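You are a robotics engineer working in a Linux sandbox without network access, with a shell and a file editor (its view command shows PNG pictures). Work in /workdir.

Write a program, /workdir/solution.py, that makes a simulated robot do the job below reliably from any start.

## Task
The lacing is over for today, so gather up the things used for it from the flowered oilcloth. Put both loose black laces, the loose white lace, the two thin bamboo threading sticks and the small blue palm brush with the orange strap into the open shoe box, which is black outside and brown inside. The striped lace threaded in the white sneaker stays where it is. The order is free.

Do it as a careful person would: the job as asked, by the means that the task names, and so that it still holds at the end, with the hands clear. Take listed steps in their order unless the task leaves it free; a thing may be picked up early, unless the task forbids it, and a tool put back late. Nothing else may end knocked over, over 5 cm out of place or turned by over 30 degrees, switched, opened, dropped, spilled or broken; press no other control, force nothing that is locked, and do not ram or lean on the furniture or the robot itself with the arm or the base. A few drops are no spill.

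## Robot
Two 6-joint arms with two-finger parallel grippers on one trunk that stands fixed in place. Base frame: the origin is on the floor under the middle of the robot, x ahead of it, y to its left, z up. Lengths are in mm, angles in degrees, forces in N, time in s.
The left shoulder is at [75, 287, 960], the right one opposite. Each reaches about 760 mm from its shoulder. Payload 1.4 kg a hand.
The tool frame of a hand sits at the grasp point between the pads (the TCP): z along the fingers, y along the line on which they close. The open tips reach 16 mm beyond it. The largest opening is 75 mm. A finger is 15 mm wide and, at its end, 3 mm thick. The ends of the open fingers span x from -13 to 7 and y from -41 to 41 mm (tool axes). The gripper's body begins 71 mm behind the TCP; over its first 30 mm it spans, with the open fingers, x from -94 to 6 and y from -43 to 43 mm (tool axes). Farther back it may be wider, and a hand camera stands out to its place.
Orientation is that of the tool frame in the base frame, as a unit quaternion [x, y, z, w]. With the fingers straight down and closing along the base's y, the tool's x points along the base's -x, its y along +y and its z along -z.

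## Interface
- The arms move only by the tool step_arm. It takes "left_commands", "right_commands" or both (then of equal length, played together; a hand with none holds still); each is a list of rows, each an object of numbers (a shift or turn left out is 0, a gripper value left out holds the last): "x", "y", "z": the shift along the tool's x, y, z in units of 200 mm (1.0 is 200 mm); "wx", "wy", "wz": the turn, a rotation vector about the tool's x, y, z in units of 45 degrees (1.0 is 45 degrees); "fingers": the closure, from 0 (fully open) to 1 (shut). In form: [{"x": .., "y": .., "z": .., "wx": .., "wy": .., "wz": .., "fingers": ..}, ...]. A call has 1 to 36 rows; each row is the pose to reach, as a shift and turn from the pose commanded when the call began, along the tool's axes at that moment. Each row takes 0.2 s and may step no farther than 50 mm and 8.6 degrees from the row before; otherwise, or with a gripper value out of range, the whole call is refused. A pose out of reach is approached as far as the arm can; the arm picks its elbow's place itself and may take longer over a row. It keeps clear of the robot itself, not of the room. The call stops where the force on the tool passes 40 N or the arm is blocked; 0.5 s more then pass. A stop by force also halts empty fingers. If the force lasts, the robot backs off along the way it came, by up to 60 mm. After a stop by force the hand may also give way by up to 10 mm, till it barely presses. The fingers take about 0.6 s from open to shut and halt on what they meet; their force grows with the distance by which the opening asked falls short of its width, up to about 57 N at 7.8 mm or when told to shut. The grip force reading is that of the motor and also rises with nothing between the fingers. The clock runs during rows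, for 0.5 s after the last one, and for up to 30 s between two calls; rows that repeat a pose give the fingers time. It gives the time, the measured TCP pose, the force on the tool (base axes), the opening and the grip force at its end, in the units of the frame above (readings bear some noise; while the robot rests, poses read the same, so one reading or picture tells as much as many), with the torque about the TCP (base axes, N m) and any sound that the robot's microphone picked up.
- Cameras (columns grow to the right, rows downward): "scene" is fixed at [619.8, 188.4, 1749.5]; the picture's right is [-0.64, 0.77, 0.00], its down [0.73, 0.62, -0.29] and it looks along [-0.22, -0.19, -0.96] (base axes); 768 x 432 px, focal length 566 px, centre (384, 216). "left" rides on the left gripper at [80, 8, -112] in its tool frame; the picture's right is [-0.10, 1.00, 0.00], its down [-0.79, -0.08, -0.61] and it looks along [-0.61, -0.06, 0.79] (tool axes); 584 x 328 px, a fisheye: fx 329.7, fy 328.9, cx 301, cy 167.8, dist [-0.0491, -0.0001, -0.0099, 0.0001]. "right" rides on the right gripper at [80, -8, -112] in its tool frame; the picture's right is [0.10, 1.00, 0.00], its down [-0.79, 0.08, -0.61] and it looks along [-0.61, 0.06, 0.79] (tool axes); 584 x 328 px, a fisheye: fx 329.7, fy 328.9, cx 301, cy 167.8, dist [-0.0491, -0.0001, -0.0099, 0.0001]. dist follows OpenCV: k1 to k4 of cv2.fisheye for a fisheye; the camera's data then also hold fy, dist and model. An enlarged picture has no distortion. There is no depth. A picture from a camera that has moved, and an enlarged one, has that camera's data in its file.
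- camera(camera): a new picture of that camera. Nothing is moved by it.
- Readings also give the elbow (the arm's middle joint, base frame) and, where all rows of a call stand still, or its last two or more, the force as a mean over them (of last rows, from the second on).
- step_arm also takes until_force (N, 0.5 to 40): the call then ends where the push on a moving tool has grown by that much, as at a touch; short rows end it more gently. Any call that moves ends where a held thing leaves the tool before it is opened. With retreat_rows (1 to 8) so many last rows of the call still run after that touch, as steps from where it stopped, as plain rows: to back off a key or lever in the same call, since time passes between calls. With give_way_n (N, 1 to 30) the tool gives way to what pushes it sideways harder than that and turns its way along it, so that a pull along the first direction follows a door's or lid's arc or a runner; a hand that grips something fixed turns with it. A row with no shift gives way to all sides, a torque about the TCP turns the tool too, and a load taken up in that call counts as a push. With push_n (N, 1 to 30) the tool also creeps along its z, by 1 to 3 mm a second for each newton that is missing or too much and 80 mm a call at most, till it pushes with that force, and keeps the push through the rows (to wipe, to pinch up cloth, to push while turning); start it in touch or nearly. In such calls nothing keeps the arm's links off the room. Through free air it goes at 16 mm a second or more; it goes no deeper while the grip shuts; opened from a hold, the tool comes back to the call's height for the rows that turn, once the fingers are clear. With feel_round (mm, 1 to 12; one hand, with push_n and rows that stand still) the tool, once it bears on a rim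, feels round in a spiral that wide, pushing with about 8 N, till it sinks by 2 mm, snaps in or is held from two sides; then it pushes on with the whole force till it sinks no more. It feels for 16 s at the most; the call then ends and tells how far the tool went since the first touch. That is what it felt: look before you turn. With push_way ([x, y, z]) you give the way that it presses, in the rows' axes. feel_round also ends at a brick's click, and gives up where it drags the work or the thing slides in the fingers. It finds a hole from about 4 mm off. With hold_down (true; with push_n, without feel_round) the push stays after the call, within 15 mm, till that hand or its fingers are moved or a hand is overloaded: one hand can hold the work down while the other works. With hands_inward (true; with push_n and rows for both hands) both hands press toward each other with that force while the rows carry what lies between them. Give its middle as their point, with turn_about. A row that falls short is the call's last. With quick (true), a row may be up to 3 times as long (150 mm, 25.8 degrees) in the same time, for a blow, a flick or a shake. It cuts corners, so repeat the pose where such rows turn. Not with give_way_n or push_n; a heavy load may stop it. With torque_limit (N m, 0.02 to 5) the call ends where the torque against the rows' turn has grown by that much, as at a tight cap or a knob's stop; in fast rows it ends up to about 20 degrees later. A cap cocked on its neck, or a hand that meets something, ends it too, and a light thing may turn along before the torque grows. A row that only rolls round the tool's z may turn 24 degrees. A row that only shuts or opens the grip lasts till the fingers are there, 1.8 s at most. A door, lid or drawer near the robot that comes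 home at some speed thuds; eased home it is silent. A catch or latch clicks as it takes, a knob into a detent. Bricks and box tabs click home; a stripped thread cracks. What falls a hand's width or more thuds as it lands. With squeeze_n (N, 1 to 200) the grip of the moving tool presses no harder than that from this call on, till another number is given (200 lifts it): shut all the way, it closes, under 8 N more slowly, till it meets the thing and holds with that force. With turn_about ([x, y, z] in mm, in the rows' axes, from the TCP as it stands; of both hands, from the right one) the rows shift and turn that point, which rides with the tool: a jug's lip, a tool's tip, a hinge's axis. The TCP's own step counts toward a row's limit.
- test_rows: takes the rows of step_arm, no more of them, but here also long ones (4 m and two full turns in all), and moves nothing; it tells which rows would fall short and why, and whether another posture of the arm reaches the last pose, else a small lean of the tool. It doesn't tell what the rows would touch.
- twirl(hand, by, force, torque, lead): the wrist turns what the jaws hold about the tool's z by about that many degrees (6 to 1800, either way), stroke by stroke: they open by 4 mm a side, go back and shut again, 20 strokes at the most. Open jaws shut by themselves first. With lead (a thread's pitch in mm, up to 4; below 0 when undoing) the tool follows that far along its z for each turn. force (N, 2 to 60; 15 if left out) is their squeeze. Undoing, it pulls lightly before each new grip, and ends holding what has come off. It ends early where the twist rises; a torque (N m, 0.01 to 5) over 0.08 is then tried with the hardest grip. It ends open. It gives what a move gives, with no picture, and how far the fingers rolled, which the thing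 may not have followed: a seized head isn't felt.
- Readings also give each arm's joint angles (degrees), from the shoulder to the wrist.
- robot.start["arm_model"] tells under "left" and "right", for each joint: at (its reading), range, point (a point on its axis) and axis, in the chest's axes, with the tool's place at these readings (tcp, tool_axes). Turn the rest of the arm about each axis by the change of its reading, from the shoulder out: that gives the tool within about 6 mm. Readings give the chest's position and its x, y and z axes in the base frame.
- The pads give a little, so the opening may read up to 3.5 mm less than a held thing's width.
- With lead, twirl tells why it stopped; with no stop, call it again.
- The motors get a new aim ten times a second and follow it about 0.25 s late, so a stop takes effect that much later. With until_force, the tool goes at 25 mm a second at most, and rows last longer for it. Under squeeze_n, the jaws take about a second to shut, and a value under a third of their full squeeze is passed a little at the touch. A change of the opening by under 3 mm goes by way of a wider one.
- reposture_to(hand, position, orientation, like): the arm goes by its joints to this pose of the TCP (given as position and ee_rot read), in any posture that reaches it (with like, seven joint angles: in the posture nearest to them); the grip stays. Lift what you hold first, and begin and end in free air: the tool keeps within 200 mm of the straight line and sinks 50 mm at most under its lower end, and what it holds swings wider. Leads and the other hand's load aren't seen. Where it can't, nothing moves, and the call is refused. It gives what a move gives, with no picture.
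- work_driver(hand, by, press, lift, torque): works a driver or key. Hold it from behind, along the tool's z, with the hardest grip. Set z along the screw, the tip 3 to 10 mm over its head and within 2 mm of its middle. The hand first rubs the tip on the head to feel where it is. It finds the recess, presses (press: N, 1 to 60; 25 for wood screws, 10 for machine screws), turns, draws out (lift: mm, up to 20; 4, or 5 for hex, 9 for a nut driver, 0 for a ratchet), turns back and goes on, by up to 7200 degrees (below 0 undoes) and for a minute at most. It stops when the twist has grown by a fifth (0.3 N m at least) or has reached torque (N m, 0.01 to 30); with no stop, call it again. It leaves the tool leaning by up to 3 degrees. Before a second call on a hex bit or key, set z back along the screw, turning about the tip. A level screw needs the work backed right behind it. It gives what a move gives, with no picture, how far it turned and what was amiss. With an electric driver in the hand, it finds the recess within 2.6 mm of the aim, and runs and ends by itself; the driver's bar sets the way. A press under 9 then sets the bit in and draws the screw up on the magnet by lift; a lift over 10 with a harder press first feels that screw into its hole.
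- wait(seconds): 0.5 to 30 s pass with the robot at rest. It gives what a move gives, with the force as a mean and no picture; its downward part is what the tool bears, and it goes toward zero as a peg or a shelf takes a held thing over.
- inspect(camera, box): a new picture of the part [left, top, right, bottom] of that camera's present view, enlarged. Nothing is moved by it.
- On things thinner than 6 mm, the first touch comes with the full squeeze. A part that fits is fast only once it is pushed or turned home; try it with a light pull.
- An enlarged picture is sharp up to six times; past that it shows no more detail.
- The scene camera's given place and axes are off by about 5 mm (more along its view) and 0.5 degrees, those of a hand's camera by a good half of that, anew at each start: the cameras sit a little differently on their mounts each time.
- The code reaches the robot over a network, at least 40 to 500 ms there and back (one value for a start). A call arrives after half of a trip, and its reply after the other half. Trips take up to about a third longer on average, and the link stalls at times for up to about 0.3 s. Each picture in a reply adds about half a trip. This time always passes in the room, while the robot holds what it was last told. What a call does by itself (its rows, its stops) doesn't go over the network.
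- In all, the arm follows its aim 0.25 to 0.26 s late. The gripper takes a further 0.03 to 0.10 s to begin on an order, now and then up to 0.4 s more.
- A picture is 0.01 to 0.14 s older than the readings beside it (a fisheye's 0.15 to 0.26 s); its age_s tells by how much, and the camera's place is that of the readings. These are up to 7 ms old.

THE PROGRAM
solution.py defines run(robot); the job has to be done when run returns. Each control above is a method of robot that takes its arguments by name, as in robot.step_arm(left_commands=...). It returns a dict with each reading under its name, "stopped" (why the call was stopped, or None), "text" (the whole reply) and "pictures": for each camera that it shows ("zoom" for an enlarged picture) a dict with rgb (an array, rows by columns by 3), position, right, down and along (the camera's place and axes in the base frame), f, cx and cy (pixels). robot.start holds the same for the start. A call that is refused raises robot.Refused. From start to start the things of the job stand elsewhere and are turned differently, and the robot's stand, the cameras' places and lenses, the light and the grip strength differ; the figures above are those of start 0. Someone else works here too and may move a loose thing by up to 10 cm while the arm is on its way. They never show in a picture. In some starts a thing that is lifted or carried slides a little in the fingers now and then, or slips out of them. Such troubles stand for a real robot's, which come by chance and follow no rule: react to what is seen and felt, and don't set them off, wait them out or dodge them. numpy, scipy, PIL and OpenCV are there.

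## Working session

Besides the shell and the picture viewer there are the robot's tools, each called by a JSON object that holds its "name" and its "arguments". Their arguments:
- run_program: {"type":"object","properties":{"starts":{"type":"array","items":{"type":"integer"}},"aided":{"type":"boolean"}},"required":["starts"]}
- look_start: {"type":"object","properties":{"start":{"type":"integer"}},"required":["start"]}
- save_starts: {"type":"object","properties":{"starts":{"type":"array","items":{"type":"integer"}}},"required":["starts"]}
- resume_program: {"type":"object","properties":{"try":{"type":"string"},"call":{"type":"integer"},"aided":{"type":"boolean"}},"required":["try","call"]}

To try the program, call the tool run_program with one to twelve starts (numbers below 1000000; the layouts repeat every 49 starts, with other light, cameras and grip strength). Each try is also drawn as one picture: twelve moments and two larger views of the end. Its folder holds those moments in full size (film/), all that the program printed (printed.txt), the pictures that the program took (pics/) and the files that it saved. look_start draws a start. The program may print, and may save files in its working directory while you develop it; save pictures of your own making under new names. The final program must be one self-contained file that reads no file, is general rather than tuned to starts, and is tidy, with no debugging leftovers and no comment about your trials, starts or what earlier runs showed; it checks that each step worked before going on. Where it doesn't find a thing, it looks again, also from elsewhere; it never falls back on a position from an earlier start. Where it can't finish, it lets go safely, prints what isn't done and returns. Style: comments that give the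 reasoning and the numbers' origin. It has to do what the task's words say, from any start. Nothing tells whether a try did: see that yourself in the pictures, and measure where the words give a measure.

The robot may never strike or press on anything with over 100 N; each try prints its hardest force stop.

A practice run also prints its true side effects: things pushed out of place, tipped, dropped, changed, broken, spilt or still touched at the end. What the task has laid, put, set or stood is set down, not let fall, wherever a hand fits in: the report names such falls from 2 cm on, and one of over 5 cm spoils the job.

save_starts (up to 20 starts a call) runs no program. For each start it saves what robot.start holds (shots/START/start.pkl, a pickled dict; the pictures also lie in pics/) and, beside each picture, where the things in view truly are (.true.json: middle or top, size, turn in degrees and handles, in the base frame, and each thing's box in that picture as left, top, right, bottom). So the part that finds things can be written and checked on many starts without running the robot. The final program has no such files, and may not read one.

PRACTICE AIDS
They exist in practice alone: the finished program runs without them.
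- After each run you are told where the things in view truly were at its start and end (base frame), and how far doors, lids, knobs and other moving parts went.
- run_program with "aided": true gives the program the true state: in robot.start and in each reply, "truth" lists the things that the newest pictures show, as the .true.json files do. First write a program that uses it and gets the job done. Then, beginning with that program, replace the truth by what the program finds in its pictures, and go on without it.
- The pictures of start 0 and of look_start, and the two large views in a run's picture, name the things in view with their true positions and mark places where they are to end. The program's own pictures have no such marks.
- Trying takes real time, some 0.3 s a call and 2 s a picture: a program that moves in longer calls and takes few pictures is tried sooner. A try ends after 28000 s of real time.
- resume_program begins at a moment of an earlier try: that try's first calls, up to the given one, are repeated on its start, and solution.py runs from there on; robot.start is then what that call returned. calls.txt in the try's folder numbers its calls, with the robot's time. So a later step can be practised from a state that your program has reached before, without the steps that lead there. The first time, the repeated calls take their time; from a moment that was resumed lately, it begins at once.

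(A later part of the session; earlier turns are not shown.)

```bash
cd /workdir && cat src/g_job.py dev/x_log.py dev/build.py dev/core.py dev/runpics.py
```

```text
# ---------------------------------------------------------------- the job

class Job:
    # The laces go first, as a finger that comes down for another thing could catch one. The sticks go last,
    # when there is room to draw them away from the box.
    KINDS = {WhiteLace: (1, find_white_laces), Brush: (1, find_brushes),
             BlackLace: (2, find_black_laces), Stick: (2, find_sticks)}

    def __init__(self, robot):
        self.robot = robot
        self.hands = [Hand(robot, side) for side in ("left", "right")]
        self.missing = {kind: count for kind, (count, _) in self.KINDS.items()}
        self.box = self.cloth = self.table = self.sneaker = self.pattern = self.eye = None
        self.things = []
        self.pile = []  # for each thing set down: its place in the box's own axes, and its bulk

    # ---- looking

    def scene_tiles(self):
        """The work area in pictures enlarged 2.8 times, which gives 1.5 pixels a millimetre."""
        scene = Picture(self.robot.start["pictures"]["scene"])
        rows, columns = scene.usable.shape
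        area = hull_mask(scene.project(at_height([[220, -420], [220, 420], [800, 420], [800, -420]], TABLE)), (rows, columns))
        corners = zip(*combinations(np.linspace(0, columns - 272, 3).astype(int), np.linspace(0, rows - 153, 3).astype(int)))
        boxes = [[int(left), int(top), int(left) + 272, int(top) + 153] for left, top in corners
                 if area[top:top + 153, left:left + 272].mean() > 0.03]
        return [Picture(self.robot.inspect(camera="scene", box=box)["pictures"]["zoom"]) for box in boxes]

    def adopt(self, box):
        """The box looks the same when turned half round; the pile's places need it to keep its heading."""
        self.box = Box(box.centre, self.box.yaw + wrap(box.yaw - self.box.yaw, 180)) if self.box else box

    def survey(self):
        """With both arms out of the way, map the cloth and find the box and what lies outside it."""
        for hand in self.hands:
            hand.park()
        tiles = self.scene_tiles()
        box = RimView(stitch(tiles, RIM)).find_box()
        if box is None:
            raise Setback("the shoe box is not in sight")
        self.adopt(box)
        self.eye = tiles[0].position
        view = stitch(tiles, TABLE).without(box.hides(self.eye))
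        self.pattern = view.pattern()
        if self.cloth is None:
            self.cloth = find_cloth(view, box)
            self.table = grow(self.cloth, -30)
            self.sneaker = find_sneaker(view.without(~self.cloth))
        self.things = self.find_things(tiles)

    def find_things(self, pictures):
        hidden = self.box.hides(pictures[0].position) | self.sneaker | ~grow(self.cloth, 40)
        things = []
        for kind, (_, find) in self.KINDS.items():
            view = stitch(pictures, TABLE + kind.height).without(hidden)
            # The gaps between the white lace's strands are dark lines too.
            for coil in (thing for thing in things if kind is BlackLace and isinstance(thing, WhiteLace)):
                view = view.without(grow(coil.mask, 10))
            things += [thing for thing in find(view) if sample(self.cloth, thing.middle[None])[0] > 0]
        note('  things', [(t.name, t.middle, len(t.points), bool(t.whole), round(getattr(t,'length',0)), round(float(getattr(t,'score',0)),2)) for t in things])
        return things

    def look(self, hand):
        """A picture from the hand, and whether its place on the map could be found from it."""
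        picture = hand.picture()
        error = locate(picture, hand.tcp, hand.error, self.pattern, self.box)
        if error is not None:
            hand.error = error
        note('  located', error, 'tips', hand.tips)
        return picture, error is not None

    def box_has_moved(self):
        """Look for the box past the arm, and take its new place if that fits clearly better than the old."""
        view = RimView(Picture(self.robot.camera(camera="scene")["pictures"]["scene"]).top(RIM))
        box, support = view.find_box(), view.support(self.box)
        note('  box', support, box and (view.support(box), box.centre - self.box.centre))
        if box is None or view.support(box) < support + 0.2:
            return False
        self.adopt(box)
        return True

    def look_closely(self, place, along):
        """The things that a hand's camera sees round this place."""
        plan = plan_view(self.hands, self.box, place, along)
        note('  view', place, along, plan and vars(plan))
        if plan is None:
            return []
        self.take_turn(plan.hand, OPENING)
        plan.hand.travel(plan.tips, plan.axes)
        picture, located = self.look(plan.hand)
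        return self.find_things([picture]) if located else []

    def search(self, kind):
        """Look with the hands where a part of it showed, then along the walls, the most hidden first."""
        places = [(thing.middle, thing.yaw) for thing in self.things if isinstance(thing, kind)]
        along, across = BOX_HALF + 25
        walls = [(self.box.place(np.array([x, side * across])), self.box.yaw) for side in (-1, 1) for x in (-80, 80)]
        walls += [(self.box.place(np.array([side * along, 0])), self.box.yaw + 90) for side in (-1, 1)]
        hidden = blur(self.box.hides(self.eye), 20)
        places += sorted(walls, key=lambda wall: -sample(hidden, wall[0][None])[0])
        for place, heading_there in places:
            if sample(grow(self.cloth, 30), place[None])[0] < 1:
                continue
            found = [thing for thing in self.look_closely(place, heading_there) if isinstance(thing, kind)]
            best = max(found, key=lambda thing: (thing.whole, len(thing.points)), default=None)
            if best and not best.whole:
                found = [thing for thing in self.look_closely(best.middle, best.yaw) if isinstance(thing, kind)]
                best = max(found, key=lambda thing: (thing.whole, len(thing.points)), default=None)
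            if best and (best.whole or best.length > 90):
                return best
        return None

    def next_thing(self):
        """What is to be fetched next; None if nothing more is found outside the box."""
        for kind in self.KINDS:
            seen = [thing for thing in self.things if isinstance(thing, kind) and thing.whole]
            if seen:
                self.missing[kind] = max(self.missing[kind], 1)
                return min(seen, key=lambda thing: thing.middle[0])
            found = self.missing[kind] and self.search(kind)
            if found:
                return found
        return None

    # ---- handling

    def take_turn(self, hand, gap):
        """Only one arm is over the table at a time."""
        for other in self.hands:
            if other is not hand:
                other.park()
        hand.rise(TRAVEL)
        hand.closure = 1 - gap / OPENING

    def come_down(self, plan, thing, aside=0.0):
        """Bring the fingertips onto the cloth, locating the hand and checking the thing's place on the way.

        Until the last 14 mm the hand keeps aside by the given shift.
        """
        hand, place = plan.hand, plan.tips[:2] + aside
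        self.take_turn(hand, plan.gap)
        hand.travel(*hand.eased(at_height(place, TRAVEL), plan.axes))
        for height in (CLEAR, CLEAR + 40, CLEAR + 80):
            if self.look(hand)[1]:
                break
            hand.move(hand.eased(at_height(place, height), plan.axes))
        else:
            raise Setback(f"the {hand.side} hand's camera does not find the cloth's print")
        hand.settle(at_height(place, CLEAR - 10), plan.axes, within=2.5)
        if self.box_has_moved():
            raise Setback("the box has been moved")
        floor = TABLE + tip_drop(plan.axes, plan.gap)
        for height in (90, 50):
            hand.settle(at_height(place, floor + height), plan.axes, within=4)
            picture, _ = self.look(hand)
            if not thing.lies_in(picture.top(TABLE + thing.height).without(self.box.hides(picture.position))):
                raise Setback(f"the {thing.name} has been moved")
        hand.settle(at_height(place, floor + 18), plan.axes, within=4)
        hand.settle(*plan.at(floor + 14), within=1.5)
        touched = hand.sink(24)
        note('  down', touched, hand.tips, plan.tips, hand.lowest())
        if not touched or hand.lowest() > TABLE + 13:
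            raise Setback(f"the fingers did not reach the cloth beside the {thing.name}")

    def rake(self, thing):
        plan, shift = plan_rake(self.hands, self.box, self.table, thing)
        note('  rake', plan and vars(plan), shift)
        if plan is None:
            raise Setback(f"no hand can get at the {thing.name}")
        # Passing the rim, the tips stay 18 mm from the wall.
        aside = max(18 - self.box.outside(plan.tips[:2]), 0) * shift / np.linalg.norm(shift)
        self.come_down(plan, thing, aside)
        hand = plan.hand
        # 3 mm more keep the tips down while the joints' friction shifts; slowly, so that a stick doesn't roll on.
        hand.play(hand.path(hand.aim, (hand.aim[0] + at_height(shift, -3), hand.aim[1]), 5))
        hand.move((hand.tips + at_height(-4 * shift / np.linalg.norm(shift), 40), hand.axes), step=15)

    def holds(self, hand, thing):
        return hand.closure == 1 and thing.held[0] < hand.gap < thing.held[1]

    def set_down(self, plan, thing):
        """From above its place, lower the held thing until it is borne, and let go."""
        hand = plan.hand
        # 40 mm is above the brush, the tallest thing that may lie there.
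        hand.move(plan.at(plan.tips[2] + 40), step=14)
        hand.settle(*plan.at(plan.tips[2] + 34), within=5)
        touched = hand.sink(hand.tips[2] - plan.tips[2] - 3)
        note('  set', touched, hand.tips, plan.tips, hand.gap)
        hand.open_to(thing.release, squeeze_n=200)
        hand.play([hand.aim] * 3)
        hand.move((hand.tips + 45 * UP, hand.axes), step=12)

    def lower_into_box(self, grasp, thing):
        hand, height = grasp.hand, CLEAR + thing.hang
        for _ in range(3):
            plan = plan_placing(grasp, self.box, self.table, thing, self.pile)
            note('  placing', plan and vars(plan))
            if plan is None:
                break
            hand.travel(*hand.eased(*plan.at(height)), height=height, step=22)
            if self.box_has_moved():
                continue
            hand.move(plan.at(CLEAR), step=14)
            self.look(hand)
            hand.settle(*plan.at(CLEAR - 10), within=4)
            if not self.holds(hand, thing):
                raise Setback(f"the {thing.name} has slipped")
            self.set_down(plan, thing)
            self.missing[type(thing)] -= 1
            self.pile.append(((plan.tips[:2] - self.box.centre) @ self.box.axes.T, thing.bulk))
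            hand.rise(CLEAR)
            return
        raise Setback(f"no way was found to lower the {thing.name} into the box")

    def fetch(self, thing):
        others = np.any([other.mask for other in self.things if other is not thing] + [self.sneaker], 0)
        grips = thing.grips(others)
        grasp = plan_grasp(self.hands, self.box, thing, grips)
        note('FETCH', thing.name, thing.middle, grasp and vars(grasp))
        if grasp is None:
            self.rake(thing)
            return
        hand = grasp.hand
        self.come_down(grasp, thing)
        hand.open_to(0, squeeze_n=thing.squeeze)
        hand.play([hand.aim] * 2)
        try:
            if not self.holds(hand, thing):
                raise Setback(f"the fingers missed the {thing.name}")
            self.lower_into_box(grasp, thing)
        except Setback:
            self.put_back(grasp, thing)
            raise

    def put_back(self, grasp, thing):
        """Whatever is still between the fingers goes back where it lay."""
        hand = grasp.hand
        if hand.tips[2] < TABLE + 25:
            hand.open_to(grasp.gap, squeeze_n=200)
        elif hand.gap > 0.8 and hand.closure == 1:
            hand.travel(*grasp.at(CLEAR), height=CLEAR + thing.hang, step=22)
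            self.set_down(grasp, thing)

    def run(self):
        # Six things, and as many tries again for those that are raked, moved or slip.
        for _ in range(18):
            try:
                self.survey()
                thing = self.next_thing()
                if thing is None:
                    break
                self.fetch(thing)
            except Setback as setback:
                print(f"Trying again: {setback}.")
                note('SETBACK', setback)
        for hand in self.hands:
            hand.park()


def run(robot):
    job = Job(robot)
    job.run()
    undone = [f"{count} x {kind.name}" for kind, count in job.missing.items() if count > 0]
    print("Not put into the box: " + ", ".join(undone) if undone else "All six things are in the box.")
import pickle as _pickle, traceback as _tb, builtins as _bi, re as _re
_inner_run=run
_LOG=open('trace.txt','w')
def _fmt(a):
    if isinstance(a,dict): return '{'+' '.join(f'{k}={_fmt(v)}' for k,v in a.items() if k!='axes')+'}'
    if isinstance(a,Hand): return a.side
    if isinstance(a,(list,tuple)): return '('+' '.join(_fmt(v) for v in a)+')'
    if isinstance(a,(float,np.floating)): return f'{a:.2f}'.rstrip('0').rstrip('.')
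    return str(a)
def note(*a):
    _bi.print(*[_fmt(x) for x in a],file=_LOG,flush=True)
_DUMP=[]
class _Spy:
    def __init__(s,robot): s._r=robot;s.start=robot.start;s.Refused=robot.Refused;s.n=0
    def __getattr__(s,name):
        f=getattr(s._r,name)
        def g(**kw):
            s.n+=1
            try: r=f(**kw)
            except s.Refused as e:
                note(s.n,name,'REFUSED',e);raise
            if name=='step_arm':
                side='left' if 'left_commands' in kw else 'right';rows=kw[side+'_commands'];l=rows[-1]
                extra=[t for t in r['text'].split('\n') if t.strip() and not t.startswith(('time','left_','right_','chest','left joints allow','right joints allow'))]
                note('#',s.n,f"t={r['time']}",side[0],len(rows),'d',np.round([l['x']*200,l['y']*200,l['z']*200],1),'->',r[side+'_position'],'F',r[side+'_force'],'gap',r[side+'_finger_gap'],r[side+'_gripper_force'],{k:v for k,v in kw.items() if 'commands' not in k} or '')
                if extra or r['stopped']: note('!',s.n,r['stopped'] or '',extra or '')
            else: note('#',s.n,name,kw)
            return r
        return g
_look=Job.look
def _look2(self,hand):
    p,ok=_look(self,hand);_DUMP.append((self.robot.n,hand.side,p.position,p.axes,hand.tips,hand.axes,hand.gap,self.box.centre,self.box.yaw));return p,ok
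Job.look=_look2
def run(robot):
    np.set_printoptions(precision=1,suppress=True,linewidth=200)
    try: _inner_run(_Spy(robot))
    except Exception:
        note(_tb.format_exc());_bi.print('CRASH',_tb.format_exc()[-300:])
    _pickle.dump(_DUMP,open('dump.pkl','wb'))
import glob,sys
src=''.join(open(f).read() for f in sorted(glob.glob('/workdir/src/*.py')))
for extra in sys.argv[1:]: src+='\n'+open(extra).read()
open('/workdir/solution.py','w').write(src.rstrip()+'\n')
import glob
for _f in sorted(glob.glob('/workdir/src/*.py')):
    exec(compile(open(_f).read(),_f,'exec'))
import pickle,time,sys
from sheet import sheet
def rgb(top): return np.clip(np.exp(top.log)-10,0,255).astype(np.uint8)
np.set_printoptions(precision=1,suppress=True,linewidth=200)
from core import *
import json,os,glob as G
from PIL import Image
def pic(path):
    d=json.load(open(path[:-4]+'.json'));d['rgb']=np.array(Image.open(path).convert('RGB'));return d
def zooms(run): return [(os.path.basename(f)[:3],pic(f)) for f in sorted(G.glob(f'/workdir/runs/{run}/pics/*_zoom.png'))]
def scene_sets(run):
    sets=[];cur=[]
    for n,d in zooms(run):
        if d['rgb'].shape[1]==768: cur.append(d)
        elif cur: sets.append(cur);cur=[]
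    if cur: sets.append(cur)
    return sets
```

```bash
cd /workdir && ls runs/012_start0 runs/012_start0/film; grep -v '^#' runs/012_start0/trace.txt | head -20; grep -v '^#' runs/012_start19/trace.txt | head -20; head -30 runs/012_start0/trace.txt | cut -c1-200
```

```text
runs/012_start0:
calls.txt
dump.pkl
film
film.png
pics
printed.txt
solution.py
trace.txt

runs/012_start0/film:
00_0s.png
01_25s.png
02_51s.png
03_83s.png
04_109s.png
05_139s.png
06_161s.png
07_200s.png
08_239s.png
09_292s.png
10_333s.png
11_359s.png
  things ((white lace [ 426.5 -250.4] 1665 True 0 0) (blue palm brush [ 608.3 -236.4] 3552 True 83 0) (black lace [524.9 253.2] 3538 True 0 0) (black lace [408.2 275.2] 3059 True 0 0) (bamboo stick [417.1 141.4] 332 True 108 0.99))
FETCH white lace [ 426.5 -250.4] {hand=right tips=[ 429.2 -249.7  720. ] gap=75 cost=22.91 yaw=330 pitch=0 lean=0}
  located [ 3.   1.   4.6  1.2 -0.2 -1.2] tips [ 431.  -250.   907.9]
  box 0.52 (0.93 [-2.  -2.4])
SETBACK the box has been moved
  things ((white lace [ 427.1 -250.9] 1721 True 0 0) (blue palm brush [ 608.3 -236.4] 3553 True 83 0) (black lace [524.9 253.3] 3532 True 0 0) (black lace [408.2 275.1] 3061 True 0 0) (bamboo stick [417.1 141.4] 330 True 108 0.99) (bamboo stick [ 518.9 -223.5] 516 True 170 0.93))
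FETCH white lace [ 427.1 -250.9] {hand=right tips=[ 429.8 -250.1  720. ] gap=75 cost=23.88 yaw=330 pitch=0 lean=0}
  located [ 3.   1.   4.2  1.3 -0.2 -1.2] tips [ 429.3 -252.2  902.5]
  box 0.52 (0.93 [-1.9 -2.4])
SETBACK the box has been moved
  things ((white lace [ 427.  -250.8] 1715 True 0 0) (blue palm brush [ 608.3 -236.4] 3553 True 83 0) (black lace [524.8 253.2] 3536 True 0 0) (black lace [408.1 275.2] 3058 True 0 0) (bamboo stick [417.2 141.5] 331 True 108 0.99) (bamboo stick [ 518.8 -222.7] 514 True 169 0.93))
FETCH white lace [ 427.  -250.8] {hand=right tips=[ 429.7 -250.1  720. ] gap=75 cost=23.74 yaw=330 pitch=0 lean=0}
  located [ 3.2  1.1  4.2  1.3 -0.2 -1.2] tips [ 429.8 -252.3  902.4]
  box 0.51 (0.93 [-1.9 -2.4])
SETBACK the box has been moved
  things ((white lace [ 427.1 -250.8] 1714 True 0 0) (blue palm brush [ 608.3 -236.4] 3553 True 83 0) (black lace [524.9 253.3] 3534 True 0 0) (black lace [408.2 275.2] 3058 True 0 0) (bamboo stick [417.1 141.4] 330 True 108 0.99) (bamboo stick [ 518.8 -222.7] 518 True 170 0.93))
FETCH white lace [ 427.1 -250.8] {hand=right tips=[ 429.8 -250.   720. ] gap=75 cost=23.7 yaw=330 pitch=0 lean=0}
  located [ 3.   1.2  4.   1.3 -0.2 -1.2] tips [ 427.9 -253.3  902.2]
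  box 0.52 (0.93 [-2.  -2.4])
SETBACK the box has been moved
  things ((white lace [ 321.1 -255.7] 1704 True 0 0) (blue palm brush [ 413.4 -209.3] 3656 True 83 0) (black lace [422.5 246.5] 3250 True 0 0) (black lace [307.  271.2] 2768 True 0 0) (bamboo stick [ 324.7 -150.3] 509 True 168 0.92) (bamboo stick [314.9 183.2] 341 True 112 0.95))
FETCH white lace [ 321.1 -255.7] {hand=right tips=[ 323.8 -254.9  720. ] gap=75 cost=22.9 yaw=330 pitch=0 lean=0}
  located [ 2.  -6.5 -3.  -0.3  0.1  0.7] tips [ 324.3 -262.8  898.7]
  box 0.68 (0.9 [-1.2 -2. ])
SETBACK the box has been moved
  things ((white lace [ 321.7 -256.1] 1754 True 0 0) (blue palm brush [ 413.4 -209.3] 3656 True 83 0) (black lace [422.4 246.4] 3253 True 0 0) (black lace [307.  271.3] 2786 True 0 0) (bamboo stick [ 324.  -150.3] 511 True 168 0.92) (bamboo stick [314.9 183.2] 341 True 112 0.95))
FETCH white lace [ 321.7 -256.1] {hand=right tips=[ 322.7 -254.3  720. ] gap=75 cost=23.85 yaw=330 pitch=0 lean=0}
  located [ 1.9 -6.5 -3.  -0.4  0.   0.7] tips [ 318.8 -255.8  901.7]
  box 0.69 (0.9 [-1.3 -2.1])
SETBACK the box has been moved
  things ((white lace [ 321.7 -256. ] 1750 True 0 0) (blue palm brush [ 413.4 -209.3] 3661 True 83 0) (black lace [422.4 246.4] 3258 True 0 0) (black lace [307.  271.4] 2767 True 0 0) (bamboo stick [ 324.5 -150.3] 510 True 168 0.92) (bamboo stick [314.8 183.2] 343 True 112 0.95))
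FETCH white lace [ 321.7 -256. ] {hand=right tips=[ 322.7 -254.3  720. ] gap=75 cost=23.7 yaw=330 pitch=0 lean=0}
  located [ 1.9 -6.6 -3.  -0.3  0.   0.6] tips [ 319.4 -256.5  901.5]
  box 0.67 (0.9 [-1.2 -2.1])
SETBACK the box has been moved
  things ((white lace [ 321.7 -256. ] 1757 True 0 0) (blue palm brush [ 413.4 -209.3] 3660 True 83 0) (black lace [422.4 246.4] 3260 True 0 0) (black lace [307.  271.4] 2772 True 0 0) (bamboo stick [ 324.2 -150.3] 512 True 169 0.92) (bamboo stick [314.9 183.2] 341 True 112 0.95))
FETCH white lace [ 321.7 -256. ] {hand=right tips=[ 322.7 -254.3  720. ] gap=75 cost=23.51 yaw=330 pitch=0 lean=0}
  located [ 1.8 -6.9 -2.9 -0.3  0.   0.6] tips [ 318.7 -256.5  901.9]
  box 0.68 (0.9 [-1.2 -2.1])
SETBACK the box has been moved
# 1 t=6.4 l 29 d [ 62.7 323.6   9.1] -> (187.6 427 1015.6) F (-0.7 -2.6 -1.7) gap 75.1 0 
# 2 t=11.6 r 23 d [  98.4 -255.3   11.6] -> (186.4 -426 1014.8) F (-1.7 3.2 -2.2) gap 75.1 0.1 
# 3 inspect {camera=scene box=(0 0 272 153)}
# 4 inspect {camera=scene box=(0 139 272 292)}
# 5 inspect {camera=scene box=(0 279 272 432)}
# 6 inspect {camera=scene box=(248 0 520 153)}
# 7 inspect {camera=scene box=(248 139 520 292)}
# 8 inspect {camera=scene box=(248 279 520 432)}
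# 9 inspect {camera=scene box=(496 139 768 292)}
# 10 inspect {camera=scene box=(496 279 768 432)}
  things ((white lace [ 426.5 -250.4] 1665 True 0 0) (blue palm brush [ 608.3 -236.4] 3552 True 83 0) (black lace [524.9 253.2] 3538 True 0 0) (black lace [408.2 275.2] 3059 True 0 0) (bamboo stick [4
FETCH white lace [ 426.5 -250.4] {hand=right tips=[ 429.2 -249.7  720. ] gap=75 cost=22.91 yaw=330 pitch=0 lean=0}
# 11 t=21.5 r 21 d [-26.6 296.9 105.1] -> (428.7 -251.8 919.3) F (-5.5 -0.8 -0.3) gap 75.1 0.1 
# 12 inspect {camera=right box=(110 0 490 190)}
  located [ 3.   1.   4.6  1.2 -0.2 -1.2] tips [ 431.  -250.   907.9]
# 13 t=23.8 r 4 d [ 1.7 -0.2 46.9] -> (429.5 -249.4 875.2) F (-4.1 -1.2 0.8) gap 75.1 0.1 
# 14 t=24.6 r 1 d [ 1.3 -2.6  2.9] -> (426.5 -250.8 870) F (-3 -0.7 1.2) gap 75.1 0.1 
# 15 camera {camera=scene}
  box 0.52 (0.93 [-2.  -2.4])
SETBACK the box has been moved
# 16 t=26.7 r 6 d [ -0.1  -1.  -45.1] -> (423.3 -251 905.5) F (0.4 -0.4 -1.6) gap 75.1 0.2 
# 17 t=31.5 r 21 d [ 123.5 -275.8  -92. ] -> (185.9 -429.1 1007.7) F (-0.2 1.4 -2.7) gap 75.1 0 
# 18 inspect {camera=scene box=(0 0 272 153)}
# 19 inspect {camera=scene box=(0 139 272 292)}
# 20 inspect {camera=scene box=(0 279 272 432)}
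# 21 inspect {camera=scene box=(248 0 520 153)}
# 22 inspect {camera=scene box=(248 139 520 292)}
# 23 inspect {camera=scene box=(248 279 520 432)}
# 24 inspect {camera=scene box=(496 139 768 292)}
# 25 inspect {camera=scene box=(496 279 768 432)}
```

```bash
cd /workdir && grep -v '^#' runs/012_start1/trace.txt | cut -c1-260
```

```text
  things ((white lace [ 366.7 -295. ] 1743 True 0 0) (blue palm brush [ 537.5 -197.6] 3561 True 82 0) (black lace [478.  209.4] 3260 True 0 0) (black lace [353.9 220.8] 2931 True 0 0) (bamboo stick [ 408.  -215.8] 507 True 167 0.95))
FETCH white lace [ 366.7 -295. ] {hand=right tips=[ 371.  -302.3  720. ] gap=75 cost=19.85 yaw=345 pitch=0 lean=0}
  located [-8.7 -4.7  3.3 -2.6 -1.9  0.6] tips [ 360.6 -308.4  905.4]
  box 0.91 (0.92 [-1.  -0.2])
  located [-8.1 -2.6  3.3 -2.9 -1.9  1.1] tips [ 371.9 -299.6  811. ]
  located [-8.1 -2.1  3.7 -3.1 -1.9  1.1] tips [ 371.4 -301.   770.6]
  down True [ 371.4 -301.6  724.4] [ 371.  -302.3  720. ] 724.13
  placing {hand=right tips=[382.3 -58.7 723. ] gap=75 cost=3.26 yaw=93.52 pitch=0 lean=0}
  box 0.86 (0.87 [-0.7 -0.2])
  located [-0.4  1.3  4.7 -0.9 -3.7  0.8] tips [390.2 -55.  876. ]
  set True [380.8 -60.1 726.4] [382.3 -58.7 723. ] 6.5
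  things ((blue palm brush [ 541.4 -198.6] 3543 True 82 0) (black lace [480.5 214.8] 2955 True 0 0) (black lace [355.  220.2] 2964 True 0 0) (bamboo stick [ 407.2 -215.6] 506 True 166 0.97))
FETCH blue palm brush [ 541.4 -198.6] {hand=right tips=[ 541.4 -198.6  720. ] gap=75 cost=18.5 yaw=290.91 pitch=-5 lean=5}
  located [-9.9  1.2  1.4 -2.6 -1.8  0.5] tips [ 531.1 -202.8  900.3]
  box 0.89 (0.9 [-0.9 -0.3])
  located [-10.3   2.1   1.9  -2.7  -1.8   0.6] tips [ 544.1 -197.3  817.2]
  located [-10.4   2.8   2.4  -2.6  -1.8   0.8] tips [ 541.4 -196.6  774. ]
  down True [ 542.3 -198.8  729. ] [ 541.4 -198.6  720. ] 724.41
  placing {hand=right tips=[ 409.9 -132.6  723.5] gap=75 cost=12.1 yaw=94.13 pitch=-5 lean=0}
  box 0.71 (0.82 [-2.1 -0.1])
  located [ 0.8  0.2  6.8 -1.3 -3.3  0.8] tips [ 420.6 -135.9  872.9]
  set True [ 404.6 -136.7  733.8] [ 409.9 -132.6  723.5] 48.1
  things ((black lace [480.4 214.9] 2952 True 0 0) (black lace [354.9 220.3] 2964 True 0 0) (bamboo stick [ 408.5 -215.6] 504 True 166 0.98))
FETCH black lace [354.9 220.3] {hand=left tips=[362.4 215.4 720. ] gap=61 cost=49.62 yaw=300 pitch=10 lean=0}
  located [-5.6 -7.1  0.  -3.4 -2.9  0.2] tips [353.4 210.5 901.1]
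  box 0.92 (0.93 [-0.7 -0.1])
  located [-5.9 -9.  -0.8 -3.2 -3.2  0.2] tips [362.7 212.9 812.1]
  located [-5.2 -8.2  0.5 -3.5 -3.   0.2] tips [363.5 215.1 771.7]
  down True [361.7 216.1 720.1] [362.4 215.4 720. ] 718.9
  placing {hand=left tips=[423.4  34.  724.5] gap=55 cost=20.61 yaw=243.98 pitch=-5 lean=0}
  box 0.81 (0.82 [-0.4  0.1])
  located [-11.   -9.3  -6.4  -4.   -0.7   0.6] tips [417.   31.2 869.3]
  set False [421.9  34.7 725.8] [423.4  34.  724.5] 4.3
  things ((black lace [489.3 219.7] 2563 True 0 0) (bamboo stick [ 407.7 -215.6] 509 True 167 0.98))
FETCH black lace [489.3 219.7] {hand=left tips=[488.9 226.  720. ] gap=75 cost=56.87 yaw=75 pitch=0 lean=0}
  located [-6.6 -0.7  1.8 -2.6 -3.3  0.6] tips [493.1 237.6 911.8]
  box 0.9 (0.91 [-0.7  0.3])
  located [-6.5 -0.8  2.5 -2.8 -3.4  0.6] tips [490.8 224.4 812.8]
  located [-6.3 -0.8  2.7 -2.9 -3.4  0.6] tips [489.8 224.6 770.5]
  down True [487.  225.8 720.2] [488.9 226.  720. ] 719.74
  placing {hand=left tips=[379.6 -29.1 723.5] gap=55 cost=24.33 yaw=424 pitch=-5 lean=0}
  box 0.81 (0.82 [-0.6 -0.1])
  located [ 4.9 14.2 -1.7 -5.8  0.2 -1.2] tips [389.4 -14.3 870.4]
  set False [380.  -28.6 724.9] [379.6 -29.1 723.5] 5.7
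  things ((bamboo stick [ 407.5 -215.6] 510 True 168 0.98))
FETCH bamboo stick [ 407.5 -215.6] None
  rake {hand=right tips=[ 407.4 -204.9  720. ] gap=0 cost=30 yaw=0.4 pitch=0 lean=30} [  0.3 -48.8]
  located [-9.  -7.3 -3.4 -3.  -2.1  0.9] tips [ 396.5 -227.   891.1]
  box 0.89 (0.9 [-0.8 -0.4])
  located [-9.3 -6.9 -2.8 -3.  -2.2  0.8] tips [ 408.7 -215.5  813.4]
  located [-9.2 -6.5 -2.9 -3.2 -2.5  0.8] tips [ 408.  -215.1  771.3]
  down True [ 407.7 -204.3  721.7] [ 407.4 -204.9  720. ] 720.13
  things ((bamboo stick [ 408.  -235.9] 503 True 165 0.8))
FETCH bamboo stick [ 408.  -235.9] {hand=right tips=[ 408.  -235.9  720. ] gap=18 cost=26 yaw=358.51 pitch=-5 lean=7.5}
  located [-6.3 -5.5  0.6 -2.7 -2.5  0.9] tips [ 410.5 -236.6  906.3]
  box 0.9 (0.9 [-0.8 -0.3])
  located [-6.8 -5.2  1.8 -2.6 -2.6  1. ] tips [ 408.4 -234.8  814.9]
  located [-6.8 -5.   1.9 -2.6 -2.6  1.1] tips [ 408.1 -234.8  772. ]
  down True [ 408.2 -235.4  725.6] [ 408.  -235.9  720. ] 723.62
  placing {hand=right tips=[376.6  16.3 723.5] gap=24 cost=18.98 yaw=303.94 pitch=-5 lean=0}
  box 0.79 (0.79 [-0.5 -0.2])
  located [-8.1  1.6  2.4 -1.2 -3.1  0.7] tips [376.9  23.1 878.6]
  set True [376.6  21.  732.7] [376.6  16.3 723.5] 2.4
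  things ()
  view [ 289.8 -130.3] 94.06 {hand=left tips=[ 260.3 -130.3  910.1] gap=75 cost=4.07 yaw=180 pitch=-25 lean=0}
  located [-15.5  -6.5 -14.7  -2.8   2.    0.8] tips [ 239.1 -149.   899.4]
  things ()
  view [278.5  29.3] 94.06 {hand=left tips=[249.   29.3 910.1] gap=75 cost=4.07 yaw=180 pitch=-25 lean=0}
  located [-17.9 -10.6  -9.5  -2.4   1.7  -0. ] tips [243.   22.2 912.3]
  things ()
  view [391.6 138.1] 184.06 {hand=left tips=[391.6 167.6 910.1] gap=75 cost=4.07 yaw=90 pitch=-25 lean=0}
  located [-7.4 -2.3  5.7 -2.2 -3.7  0.1] tips [402.5 175.2 922. ]
  things ((bamboo stick [365.  143.8] 331 True 108 0.95))
FETCH bamboo stick [365.  143.8] {hand=left tips=[365.  143.8 720. ] gap=18 cost=48 yaw=-0.65 pitch=15 lean=-12.5}
  located [-6.1 -4.6  2.4 -3.2 -2.8 -0.1] tips [365.  141.1 894.9]
  box 0.93 (0.94 [-0.2 -0.4])
  located [-5.9 -4.7  3.7 -3.1 -2.7 -0.2] tips [365.7 143.3 815.5]
  located [-5.5 -4.5  3.3 -2.9 -3.  -0.2] tips [365.7 143.2 774. ]
  down True [363.8 144.4 722.4] [365.  143.8 720. ] 718.29
  placing {hand=left tips=[381.5 -58.6 724.6] gap=24 cost=44.23 yaw=274.06 pitch=15 lean=0}
  box 0.8 (0.81 [-0.2 -0.5])
  located None tips [381.6 -58.3 877. ]
  set True [381.1 -57.9 752.2] [381.5 -58.6 724.6] 2.4
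  things ()
```

```bash
cd /workdir && awk '/placing/{c++} c==1' runs/012_start1/trace.txt | head -50 | cut -c1-200; cat runs/012_start1/printed.txt | tail -20
```

```text
  placing {hand=right tips=[382.3 -58.7 723. ] gap=75 cost=3.26 yaw=93.52 pitch=0 lean=0}
# 35 t=53.5 r 26 d [   9.5   12.2 -303.6] -> (377.8 -301.7 1027.6) F (-0.7 0.2 -2.4) gap 6.8 22.5 
# 36 t=59.2 r 25 d [ 58.7 237.2  11. ] -> (387.7 -59.6 1035.2) F (-4 -2.5 -2.7) gap 6.5 21.1 
# 37 camera {camera=scene}
  box 0.86 (0.87 [-0.7 -0.2])
# 38 t=64.0 r 18 d [ 23.7  18.8 146.7] -> (389.9 -55.9 887.4) F (-3.3 -2.4 0.1) gap 6.5 20.3 
# 39 inspect {camera=right box=(110 0 490 190)}
  located [-0.4  1.3  4.7 -0.9 -3.7  0.8] tips [390.2 -55.  876. ]
# 40 t=66.1 r 2 d [ 3.6  7.  15.1] -> (386 -57.6 874.8) F (-0.5 -1.4 0.7) gap 6.2 21 
# 41 t=67.0 r 1 d [1.3 3.3 2.7] -> (383.5 -58.9 870.8) F (-1.3 -1.2 -0.4) gap 6.5 21 
# 42 t=70.1 r 12 d [ -0.3 -10.8  90.8] -> (384.4 -57 779.1) F (1.5 0.1 1.6) gap 6.5 20.5 
# 43 t=71.1 r 1 d [ 2.1  1.2 10.8] -> (382 -59.1 767.9) F (-2.6 -3 1.4) gap 6.5 20.5 
# 44 t=72.0 r 1 d [ 0.  -0.2  2.5] -> (381.9 -58.7 765.8) F (3 1.1 -0.2) gap 6.5 20.8 
# 45 t=72.9 r 1 d [ 0.2 -0.2  2.5] -> (382.7 -59.3 763.7) F (-1.8 -0.8 1.3) gap 6.5 21.2 
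# 46 t=73.8 r 1 d [-0.1  0.2  2.5] -> (382.8 -58.4 762) F (-0.6 0.1 1.7) gap 6.5 20.6 
# 47 t=74.7 r 1 d [0.4 0.2 2.5] -> (382.5 -58.8 759.1) F (1.2 -0.2 1.4) gap 6.5 20.8 
# 48 t=75.7 r 1 d [0.2 0.1 2.5] -> (382.8 -59.5 756.5) F (-2.8 -2.4 1.9) gap 6.5 20.9 
# 49 t=76.6 r 1 d [-0.2  0.2  2.5] -> (382.4 -58.7 754.5) F (0.3 -0.4 1.5) gap 6.5 20.5 
# 50 t=77.5 r 1 d [0.2 0.  2.5] -> (382.7 -58.3 752.2) F (0.7 0.3 1.9) gap 6.5 20.9 
# 51 t=78.4 r 1 d [0.4 0.2 2.5] -> (381.6 -58.9 749.3) F (-1.5 -2.4 1.8) gap 6.5 20.9 
# 52 t=79.3 r 1 d [ 0.1 -0.4  2.5] -> (381.8 -59.6 746.7) F (-0.4 -0.4 1.7) gap 6.5 20.7 
# 53 t=80.3 r 1 d [-0.2 -0.3  2.5] -> (381.3 -59.7 743.6) F (-0.9 0.5 1.9) gap 6.5 20.7 
# 54 t=81.2 r 1 d [-0.3 -0.5  2.5] -> (380.8 -60.1 741.6) F (-1 -0.7 1.5) gap 6.5 20.7 
# 55 t=82.1 r 1 d [-0.4 -0.8  2.5] -> (380.6 -60.3 739) F (-2.3 -1.9 2.6) gap 6.5 20.7 
# 56 t=83.0 r 1 d [-0.5 -0.9  2.4] -> (380.7 -60.1 737.9) F (-3.1 -2.9 3.6) gap 6.5 20.5 
# 57 t=84.0 r 1 d [-0.4 -0.9  2.5] -> (381.2 -60.3 737.7) F (-7.9 -5.7 5.2) gap 6.5 20.6 
  set True [380.8 -60.1 726.4] [382.3 -58.7 723. ] 6.5
# 58 t=85.3 r 1 d [0. 0. 0.] -> (382.6 -57.2 738) F (-2.1 -0.7 3.5) gap 75.1 0 {squeeze_n=200}
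# 59 t=86.6 r 3 d [0. 0. 0.] -> (382.6 -57.2 738) F (-0.8 -0.4 3.8) gap 75.1 0.1 
# 60 t=89.1 r 9 d [ -3.3   2.6 -54.3] -> (379.5 -60.2 775.7) F (-0.7 0.5 -1.9) gap 75.1 0 
# 61 t=91.6 r 9 d [  0.7   9.4 -99. ] -> (377.3 -61.5 875.3) F (-0.1 0.8 -2.1) gap 75.1 0.1 
# 62 t=93.3 r 5 d [  0.9   4.6 -29.7] -> (375.8 -62.7 904.8) F (0.8 -0.6 -1.8) gap 75.1 0.1 
# 63 t=100.7 r 33 d [359.2 213.9 -78.9] -> (188.5 -429.2 1010.1) F (-1.1 2.1 -2.3) gap 75.1 0 
# 64 inspect {camera=scene box=(0 139 272 292)}
# 65 inspect {camera=scene box=(0 279 272 432)}
# 66 inspect {camera=scene box=(248 0 520 153)}
# 67 inspect {camera=scene box=(248 139 520 292)}
# 68 inspect {camera=scene box=(248 279 520 432)}
# 69 inspect {camera=scene box=(496 139 768 292)}
# 70 inspect {camera=scene box=(496 279 768 432)}
  things ((blue palm brush [ 541.4 -198.6] 3543 True 82 0) (black lace [480.5 214.8] 2955 True 0 0) (black lace [355.  220.2] 2964 True 0 0) (bamboo stick [ 407.2 -215.6] 506 True 166 0.97))
FETCH blue palm brush [ 541.4 -198.6] {hand=right tips=[ 541.4 -198.6  720. ] gap=75 cost=18.5 yaw=290.91 pitch=-5 lean=5}
# 71 t=112.0 r 29 d [-72.3 413.2  93.8] -> (539.8 -206.4 914.7) F (-6.9 -1.1 -1.7) gap 75.1 0.1 
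# 72 inspect {camera=right box=(110 0 490 190)}
  located [-9.9  1.2  1.4 -2.6 -1.8  0.5] tips [ 531.1 -202.8  900.3]
# 73 t=114.5 r 4 d [-4.8  7.7 40. ] -> (549.8 -202 877.5) F (-5 -1 0.5) gap 75.1 0.1 
# 74 camera {camera=scene}
  box 0.89 (0.9 [-0.9 -0.3])
# 75 t=116.5 r 4 d [-8.3 -2.3 48.4] -> (553.8 -202.1 831) F (-6.4 -0.4 1.3) gap 75.1 0 
# 76 inspect {camera=right box=(110 0 490 190)}
All six things are in the box.
```

View /workdir/runs/012_start1/film.png

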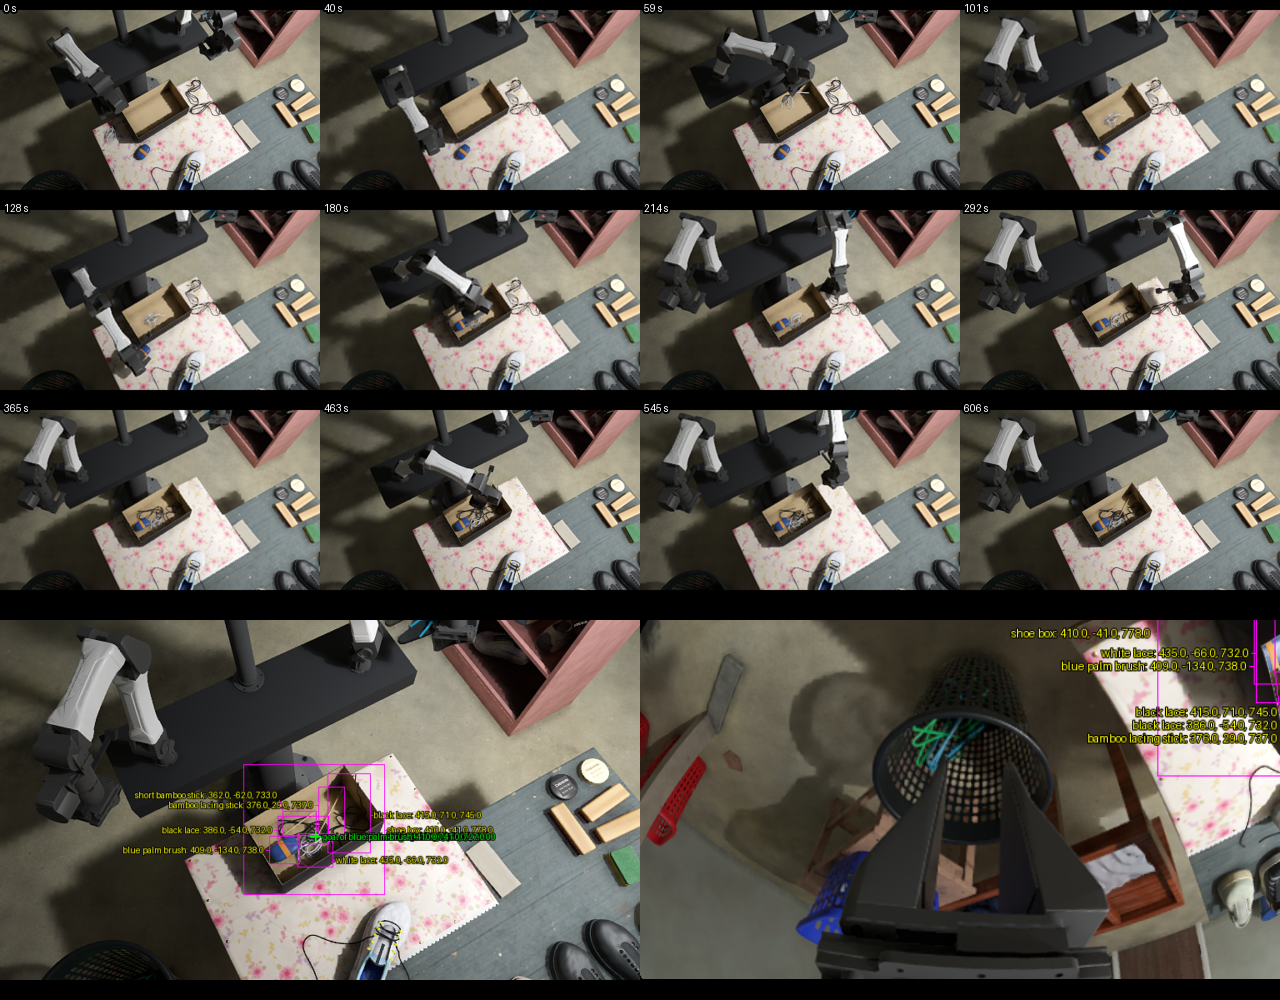

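```bash
cd /workdir && awk '/rake \{/{c=1} c&&/things/{exit} c' runs/012_start1/trace.txt | tail -32 | head -24 | cut -c1-170; grep -v '^#' runs/012_start13/trace.txt | grep -v 'located\|  box' | cut -c1-260
```

```text
  located [-9.3 -6.9 -2.8 -3.  -2.2  0.8] tips [ 408.7 -215.5  813.4]
# 252 t=384.5 r 4 d [ -0.9 -23.5  34.7] -> (418.1 -216.6 788.1) F (0.3 -0.4 1.5) gap 0 42.2 
# 253 inspect {camera=right box=(110 0 490 190)}
  located [-9.2 -6.5 -2.9 -3.2 -2.5  0.8] tips [ 408.  -215.1  771.3]
# 254 t=386.7 r 3 d [ -1.2 -18.3  26. ] -> (417.4 -216.8 756.7) F (-0.9 0.1 2.7) gap 0 42.4 
# 255 t=387.6 r 1 d [-0.4  6.3  9.4] -> (416.5 -207.6 750.6) F (0.3 -0.5 1.9) gap 0 42.7 
# 256 t=388.6 r 1 d [-1.   2.  -0.8] -> (416.1 -206.9 750.9) F (-2.2 -0.1 1.3) gap 0 42.9 
# 257 t=389.5 r 1 d [-1.5  1.2 -0.9] -> (416.9 -206.1 750.8) F (-2.6 -0.6 0.2) gap 0 42.3 
# 258 t=390.4 r 1 d [-0.7  0.6 -1.4] -> (416.7 -206.1 751) F (-0.9 -0.6 0.4) gap 0 42.3 
# 259 t=391.3 r 1 d [-0.9  0.5 -1.2] -> (417.2 -205.8 751.3) F (-1.4 -0.4 -0.8) gap 0 42.2 
# 260 t=392.2 r 1 d [-0.1 -1.4  2.1] -> (417.4 -205.9 751.2) F (-2.9 0.3 0.8) gap 0 42 
# 261 t=393.2 r 1 d [ 0.  -1.3  2.1] -> (417.8 -206.2 751) F (-3 0.4 1.9) gap 0 42.6 
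# 262 t=394.1 r 1 d [ 0.2 -1.2  2.2] -> (419.2 -205.9 749) F (-2.2 -0.9 1.6) gap 0 42 
# 263 t=395.0 r 1 d [ 0.9 -1.4  2.1] -> (420.1 -205.9 747.1) F (-1.1 -0.3 1.6) gap 0 42.2 
# 264 t=395.9 r 1 d [ 1.4 -1.4  2.2] -> (420.2 -206 745.4) F (0.2 -1.5 3.5) gap 0 42.4 
# 265 t=396.9 r 1 d [ 1.4 -1.3  2.2] -> (419.1 -205.9 743.8) F (0.7 -0.1 2.1) gap 0 42.1 
# 266 t=397.8 r 1 d [ 0.9 -1.4  2.1] -> (417.7 -205.8 740.9) F (0.5 -1.2 2.2) gap 0 41.9 
# 267 t=398.7 r 1 d [ 0.2 -1.4  2.1] -> (417.7 -205.9 738.8) F (0.7 -0.1 3.1) gap 0 42.5 
# 268 t=399.6 r 1 d [ 0.2 -1.3  2.1] -> (417.7 -205.8 738.8) F (-0.3 -1.8 3.8) gap 0 42.3 
# 269 t=400.5 r 1 d [ 0.2 -1.4  2.1] -> (417.7 -205.8 738.5) F (-1.9 -1.1 5.8) gap 0 42 
  down True [ 407.7 -204.3  721.7] [ 407.4 -204.9  720. ] 720.13
# 270 t=404.5 r 16 d [ -0.6 -42.3 -24.5] -> (416.6 -239.7 738.5) F (-3.9 4 4.6) gap 0 42 
# 271 t=406.6 r 7 d [ -0.4  42.7 -34.8] -> (412.2 -237.4 771) F (-0.5 -0.8 -2.9) gap 0 42.6 
# 272 t=409.9 r 13 d [   9.2   80.5 -112.8] -> (409.8 -236.8 911.4) F (-0.3 -0.1 -2.5) gap 0 42.3 
  things ((white lace [ 311.8 -287.8] 2011 True 0 0) (blue palm brush [ 414.4 -335.6] 3610 True 83 0) (black lace [429.5 219.5] 3669 True 0 0) (black lace [306.4 231.9] 3067 True 0 0))
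FETCH white lace [ 311.8 -287.8] {hand=right tips=[ 317.  -290.8  720. ] gap=75 cost=20.62 yaw=330 pitch=0 lean=0}
  down True [ 317.1 -290.8  721.7] [ 317.  -290.8  720. ] 721.61
  placing {hand=right tips=[390.6 -46.7 723. ] gap=75 cost=3.72 yaw=94.04 pitch=0 lean=0}
  set True [393.8 -45.1 726.8] [390.6 -46.7 723. ] 8.8
  things ((blue palm brush [ 414.5 -335.7] 3602 True 82 0) (black lace [428.4 218. ] 3552 True 0 0) (black lace [306.1 231.4] 2964 True 0 0))
FETCH blue palm brush [ 414.5 -335.7] {hand=right tips=[ 414.5 -335.7  720. ] gap=75 cost=0 yaw=58.14 pitch=0 lean=0}
  down True [ 414.6 -336.2  722.5] [ 414.5 -335.7  720. ] 722.44
  placing {hand=right tips=[371.3  -3.7 723. ] gap=75 cost=6.03 yaw=94.11 pitch=0 lean=0}
  set True [372.5  -1.4 731.5] [371.3  -3.7 723. ] 47.7
  things ((black lace [428.4 218.1] 3540 True 0 0) (black lace [306.  231.3] 2960 True 0 0))
FETCH black lace [306.  231.3] {hand=left tips=[311.7 225.7 720. ] gap=61 cost=46.41 yaw=315 pitch=10 lean=0}
  down True [310.9 225.1 720.2] [311.7 225.7 720. ] 719.03
  placing {hand=left tips=[ 354.9 -110.3  724.5] gap=55 cost=27.52 yaw=424.11 pitch=-5 lean=0}
  set True [ 356.  -111.5  741.4] [ 354.9 -110.3  724.5] 4.8
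  things ((black lace [436.2 219.5] 3067 True 0 0))
FETCH black lace [436.2 219.5] {hand=left tips=[440.7 228.7 720. ] gap=75 cost=61.85 yaw=345 pitch=0 lean=0}
  down True [441.3 227.9 730.9] [440.7 228.7 720. ] 730.86
SETBACK the fingers missed the black lace
  things ((black lace [433.5 219. ] 3143 True 0 0))
FETCH black lace [433.5 219. ] {hand=left tips=[427.5 231.  720. ] gap=75 cost=59.98 yaw=90 pitch=0 lean=0}
  down True [427.3 230.6 719.2] [427.5 231.  720. ] 718.22
  placing {hand=left tips=[353.8 -95.3 723.5] gap=55 cost=32.84 yaw=424.09 pitch=-5 lean=0}
  set False [356.1 -97.2 726. ] [353.8 -95.3 723.5] 5.6
  things ()
  view [ 499.4 -105. ] 94.09 {hand=right tips=[490.4 -95.9 912. ] gap=75 cost=15.05 yaw=135 pitch=-20 lean=0}
  things ()
  view [488.   54.6] 94.09 {hand=left tips=[476.9  48.2 912. ] gap=75 cost=10.26 yaw=210 pitch=-20 lean=0}
  things ()
  view [ 386.4 -213.8] 184.09 {hand=right tips=[ 386.4 -243.4  910.1] gap=75 cost=4.08 yaw=270 pitch=-25 lean=0}
  things ((bamboo stick [ 358. -205.] 493 True 162 0.94))
FETCH bamboo stick [ 358. -205.] None
  rake {hand=right tips=[ 358.  -195.9  720. ] gap=0 cost=30 yaw=0.1 pitch=0 lean=30} [  0.1 -47.1]
  down True [ 357.7 -196.2  723. ] [ 358.  -195.9  720. ] 721.42
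  things ((bamboo stick [ 342.8 -236.1] 578 False 191 0.89))
  view [ 342.8 -236.1] -0.84 {hand=right tips=[ 342.8 -265.6  910.1] gap=75 cost=3.23 yaw=270 pitch=-25 lean=0}
  things ((bamboo stick [ 343.5 -236.4] 576 False 190 0.89))
  view [ 343.5 -236.4] -0.88 {hand=right tips=[ 343.5 -266.   910.1] gap=75 cost=3.24 yaw=270 pitch=-25 lean=0}
  things ((bamboo stick [ 343.5 -236.5] 576 False 190 0.89))
FETCH bamboo stick [ 343.5 -236.5] {hand=right tips=[ 343.5 -236.5  720. ] gap=18 cost=15 yaw=-0.88 pitch=0 lean=5}
  down True [ 341.8 -236.5  723. ] [ 343.5 -236.5  720. ] 721.89
  placing {hand=right tips=[399.5 -62.1 723. ] gap=24 cost=38.12 yaw=274.01 pitch=0 lean=0}
  set True [398.6 -61.5 732.3] [399.5 -62.1 723. ] 2.4
  things ()
  view [ 499.7 -104.6] 94.15 {hand=right tips=[490.6 -95.5 912. ] gap=75 cost=15.06 yaw=135 pitch=-20 lean=0}
  things ()
  view [488.1  55. ] 94.15 {hand=left tips=[477.   48.6 912. ] gap=75 cost=10.25 yaw=210 pitch=-20 lean=0}
  things ()
  view [ 386.8 -213.5] 184.15 {hand=right tips=[ 386.8 -243.1  910.1] gap=75 cost=4.09 yaw=270 pitch=-25 lean=0}
  things ()
  view [360.7 146.5] 184.15 {hand=left tips=[360.7 176.  910.1] gap=75 cost=4.09 yaw=90 pitch=-25 lean=0}
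  things ((bamboo stick [326. 132.] 343 True 112 0.97))
FETCH bamboo stick [326. 132.] None
  rake {hand=left tips=[326.  123.5 720. ] gap=0 cost=35 yaw=-0 pitch=0 lean=-35} [ 0.  46.5]
  down True [325.4 120.7 721.4] [326.  123.5 720. ] 719.55
  things ((bamboo stick [328.  170.8] 345 True 113 0.98))
FETCH bamboo stick [328.  170.8] {hand=left tips=[328.  170.8 720. ] gap=18 cost=7.5 yaw=0.53 pitch=0 lean=-2.5}
  down True [327.  170.9 719.1] [328.  170.8 720. ] 718.47
  placing {hand=left tips=[ 347.2 -125.   727.9] gap=24 cost=45.6 yaw=408.7 pitch=-5 lean=-6}
  set True [ 347.3 -125.7  730.6] [ 347.2 -125.   727.9] 2.4
  things ()
```

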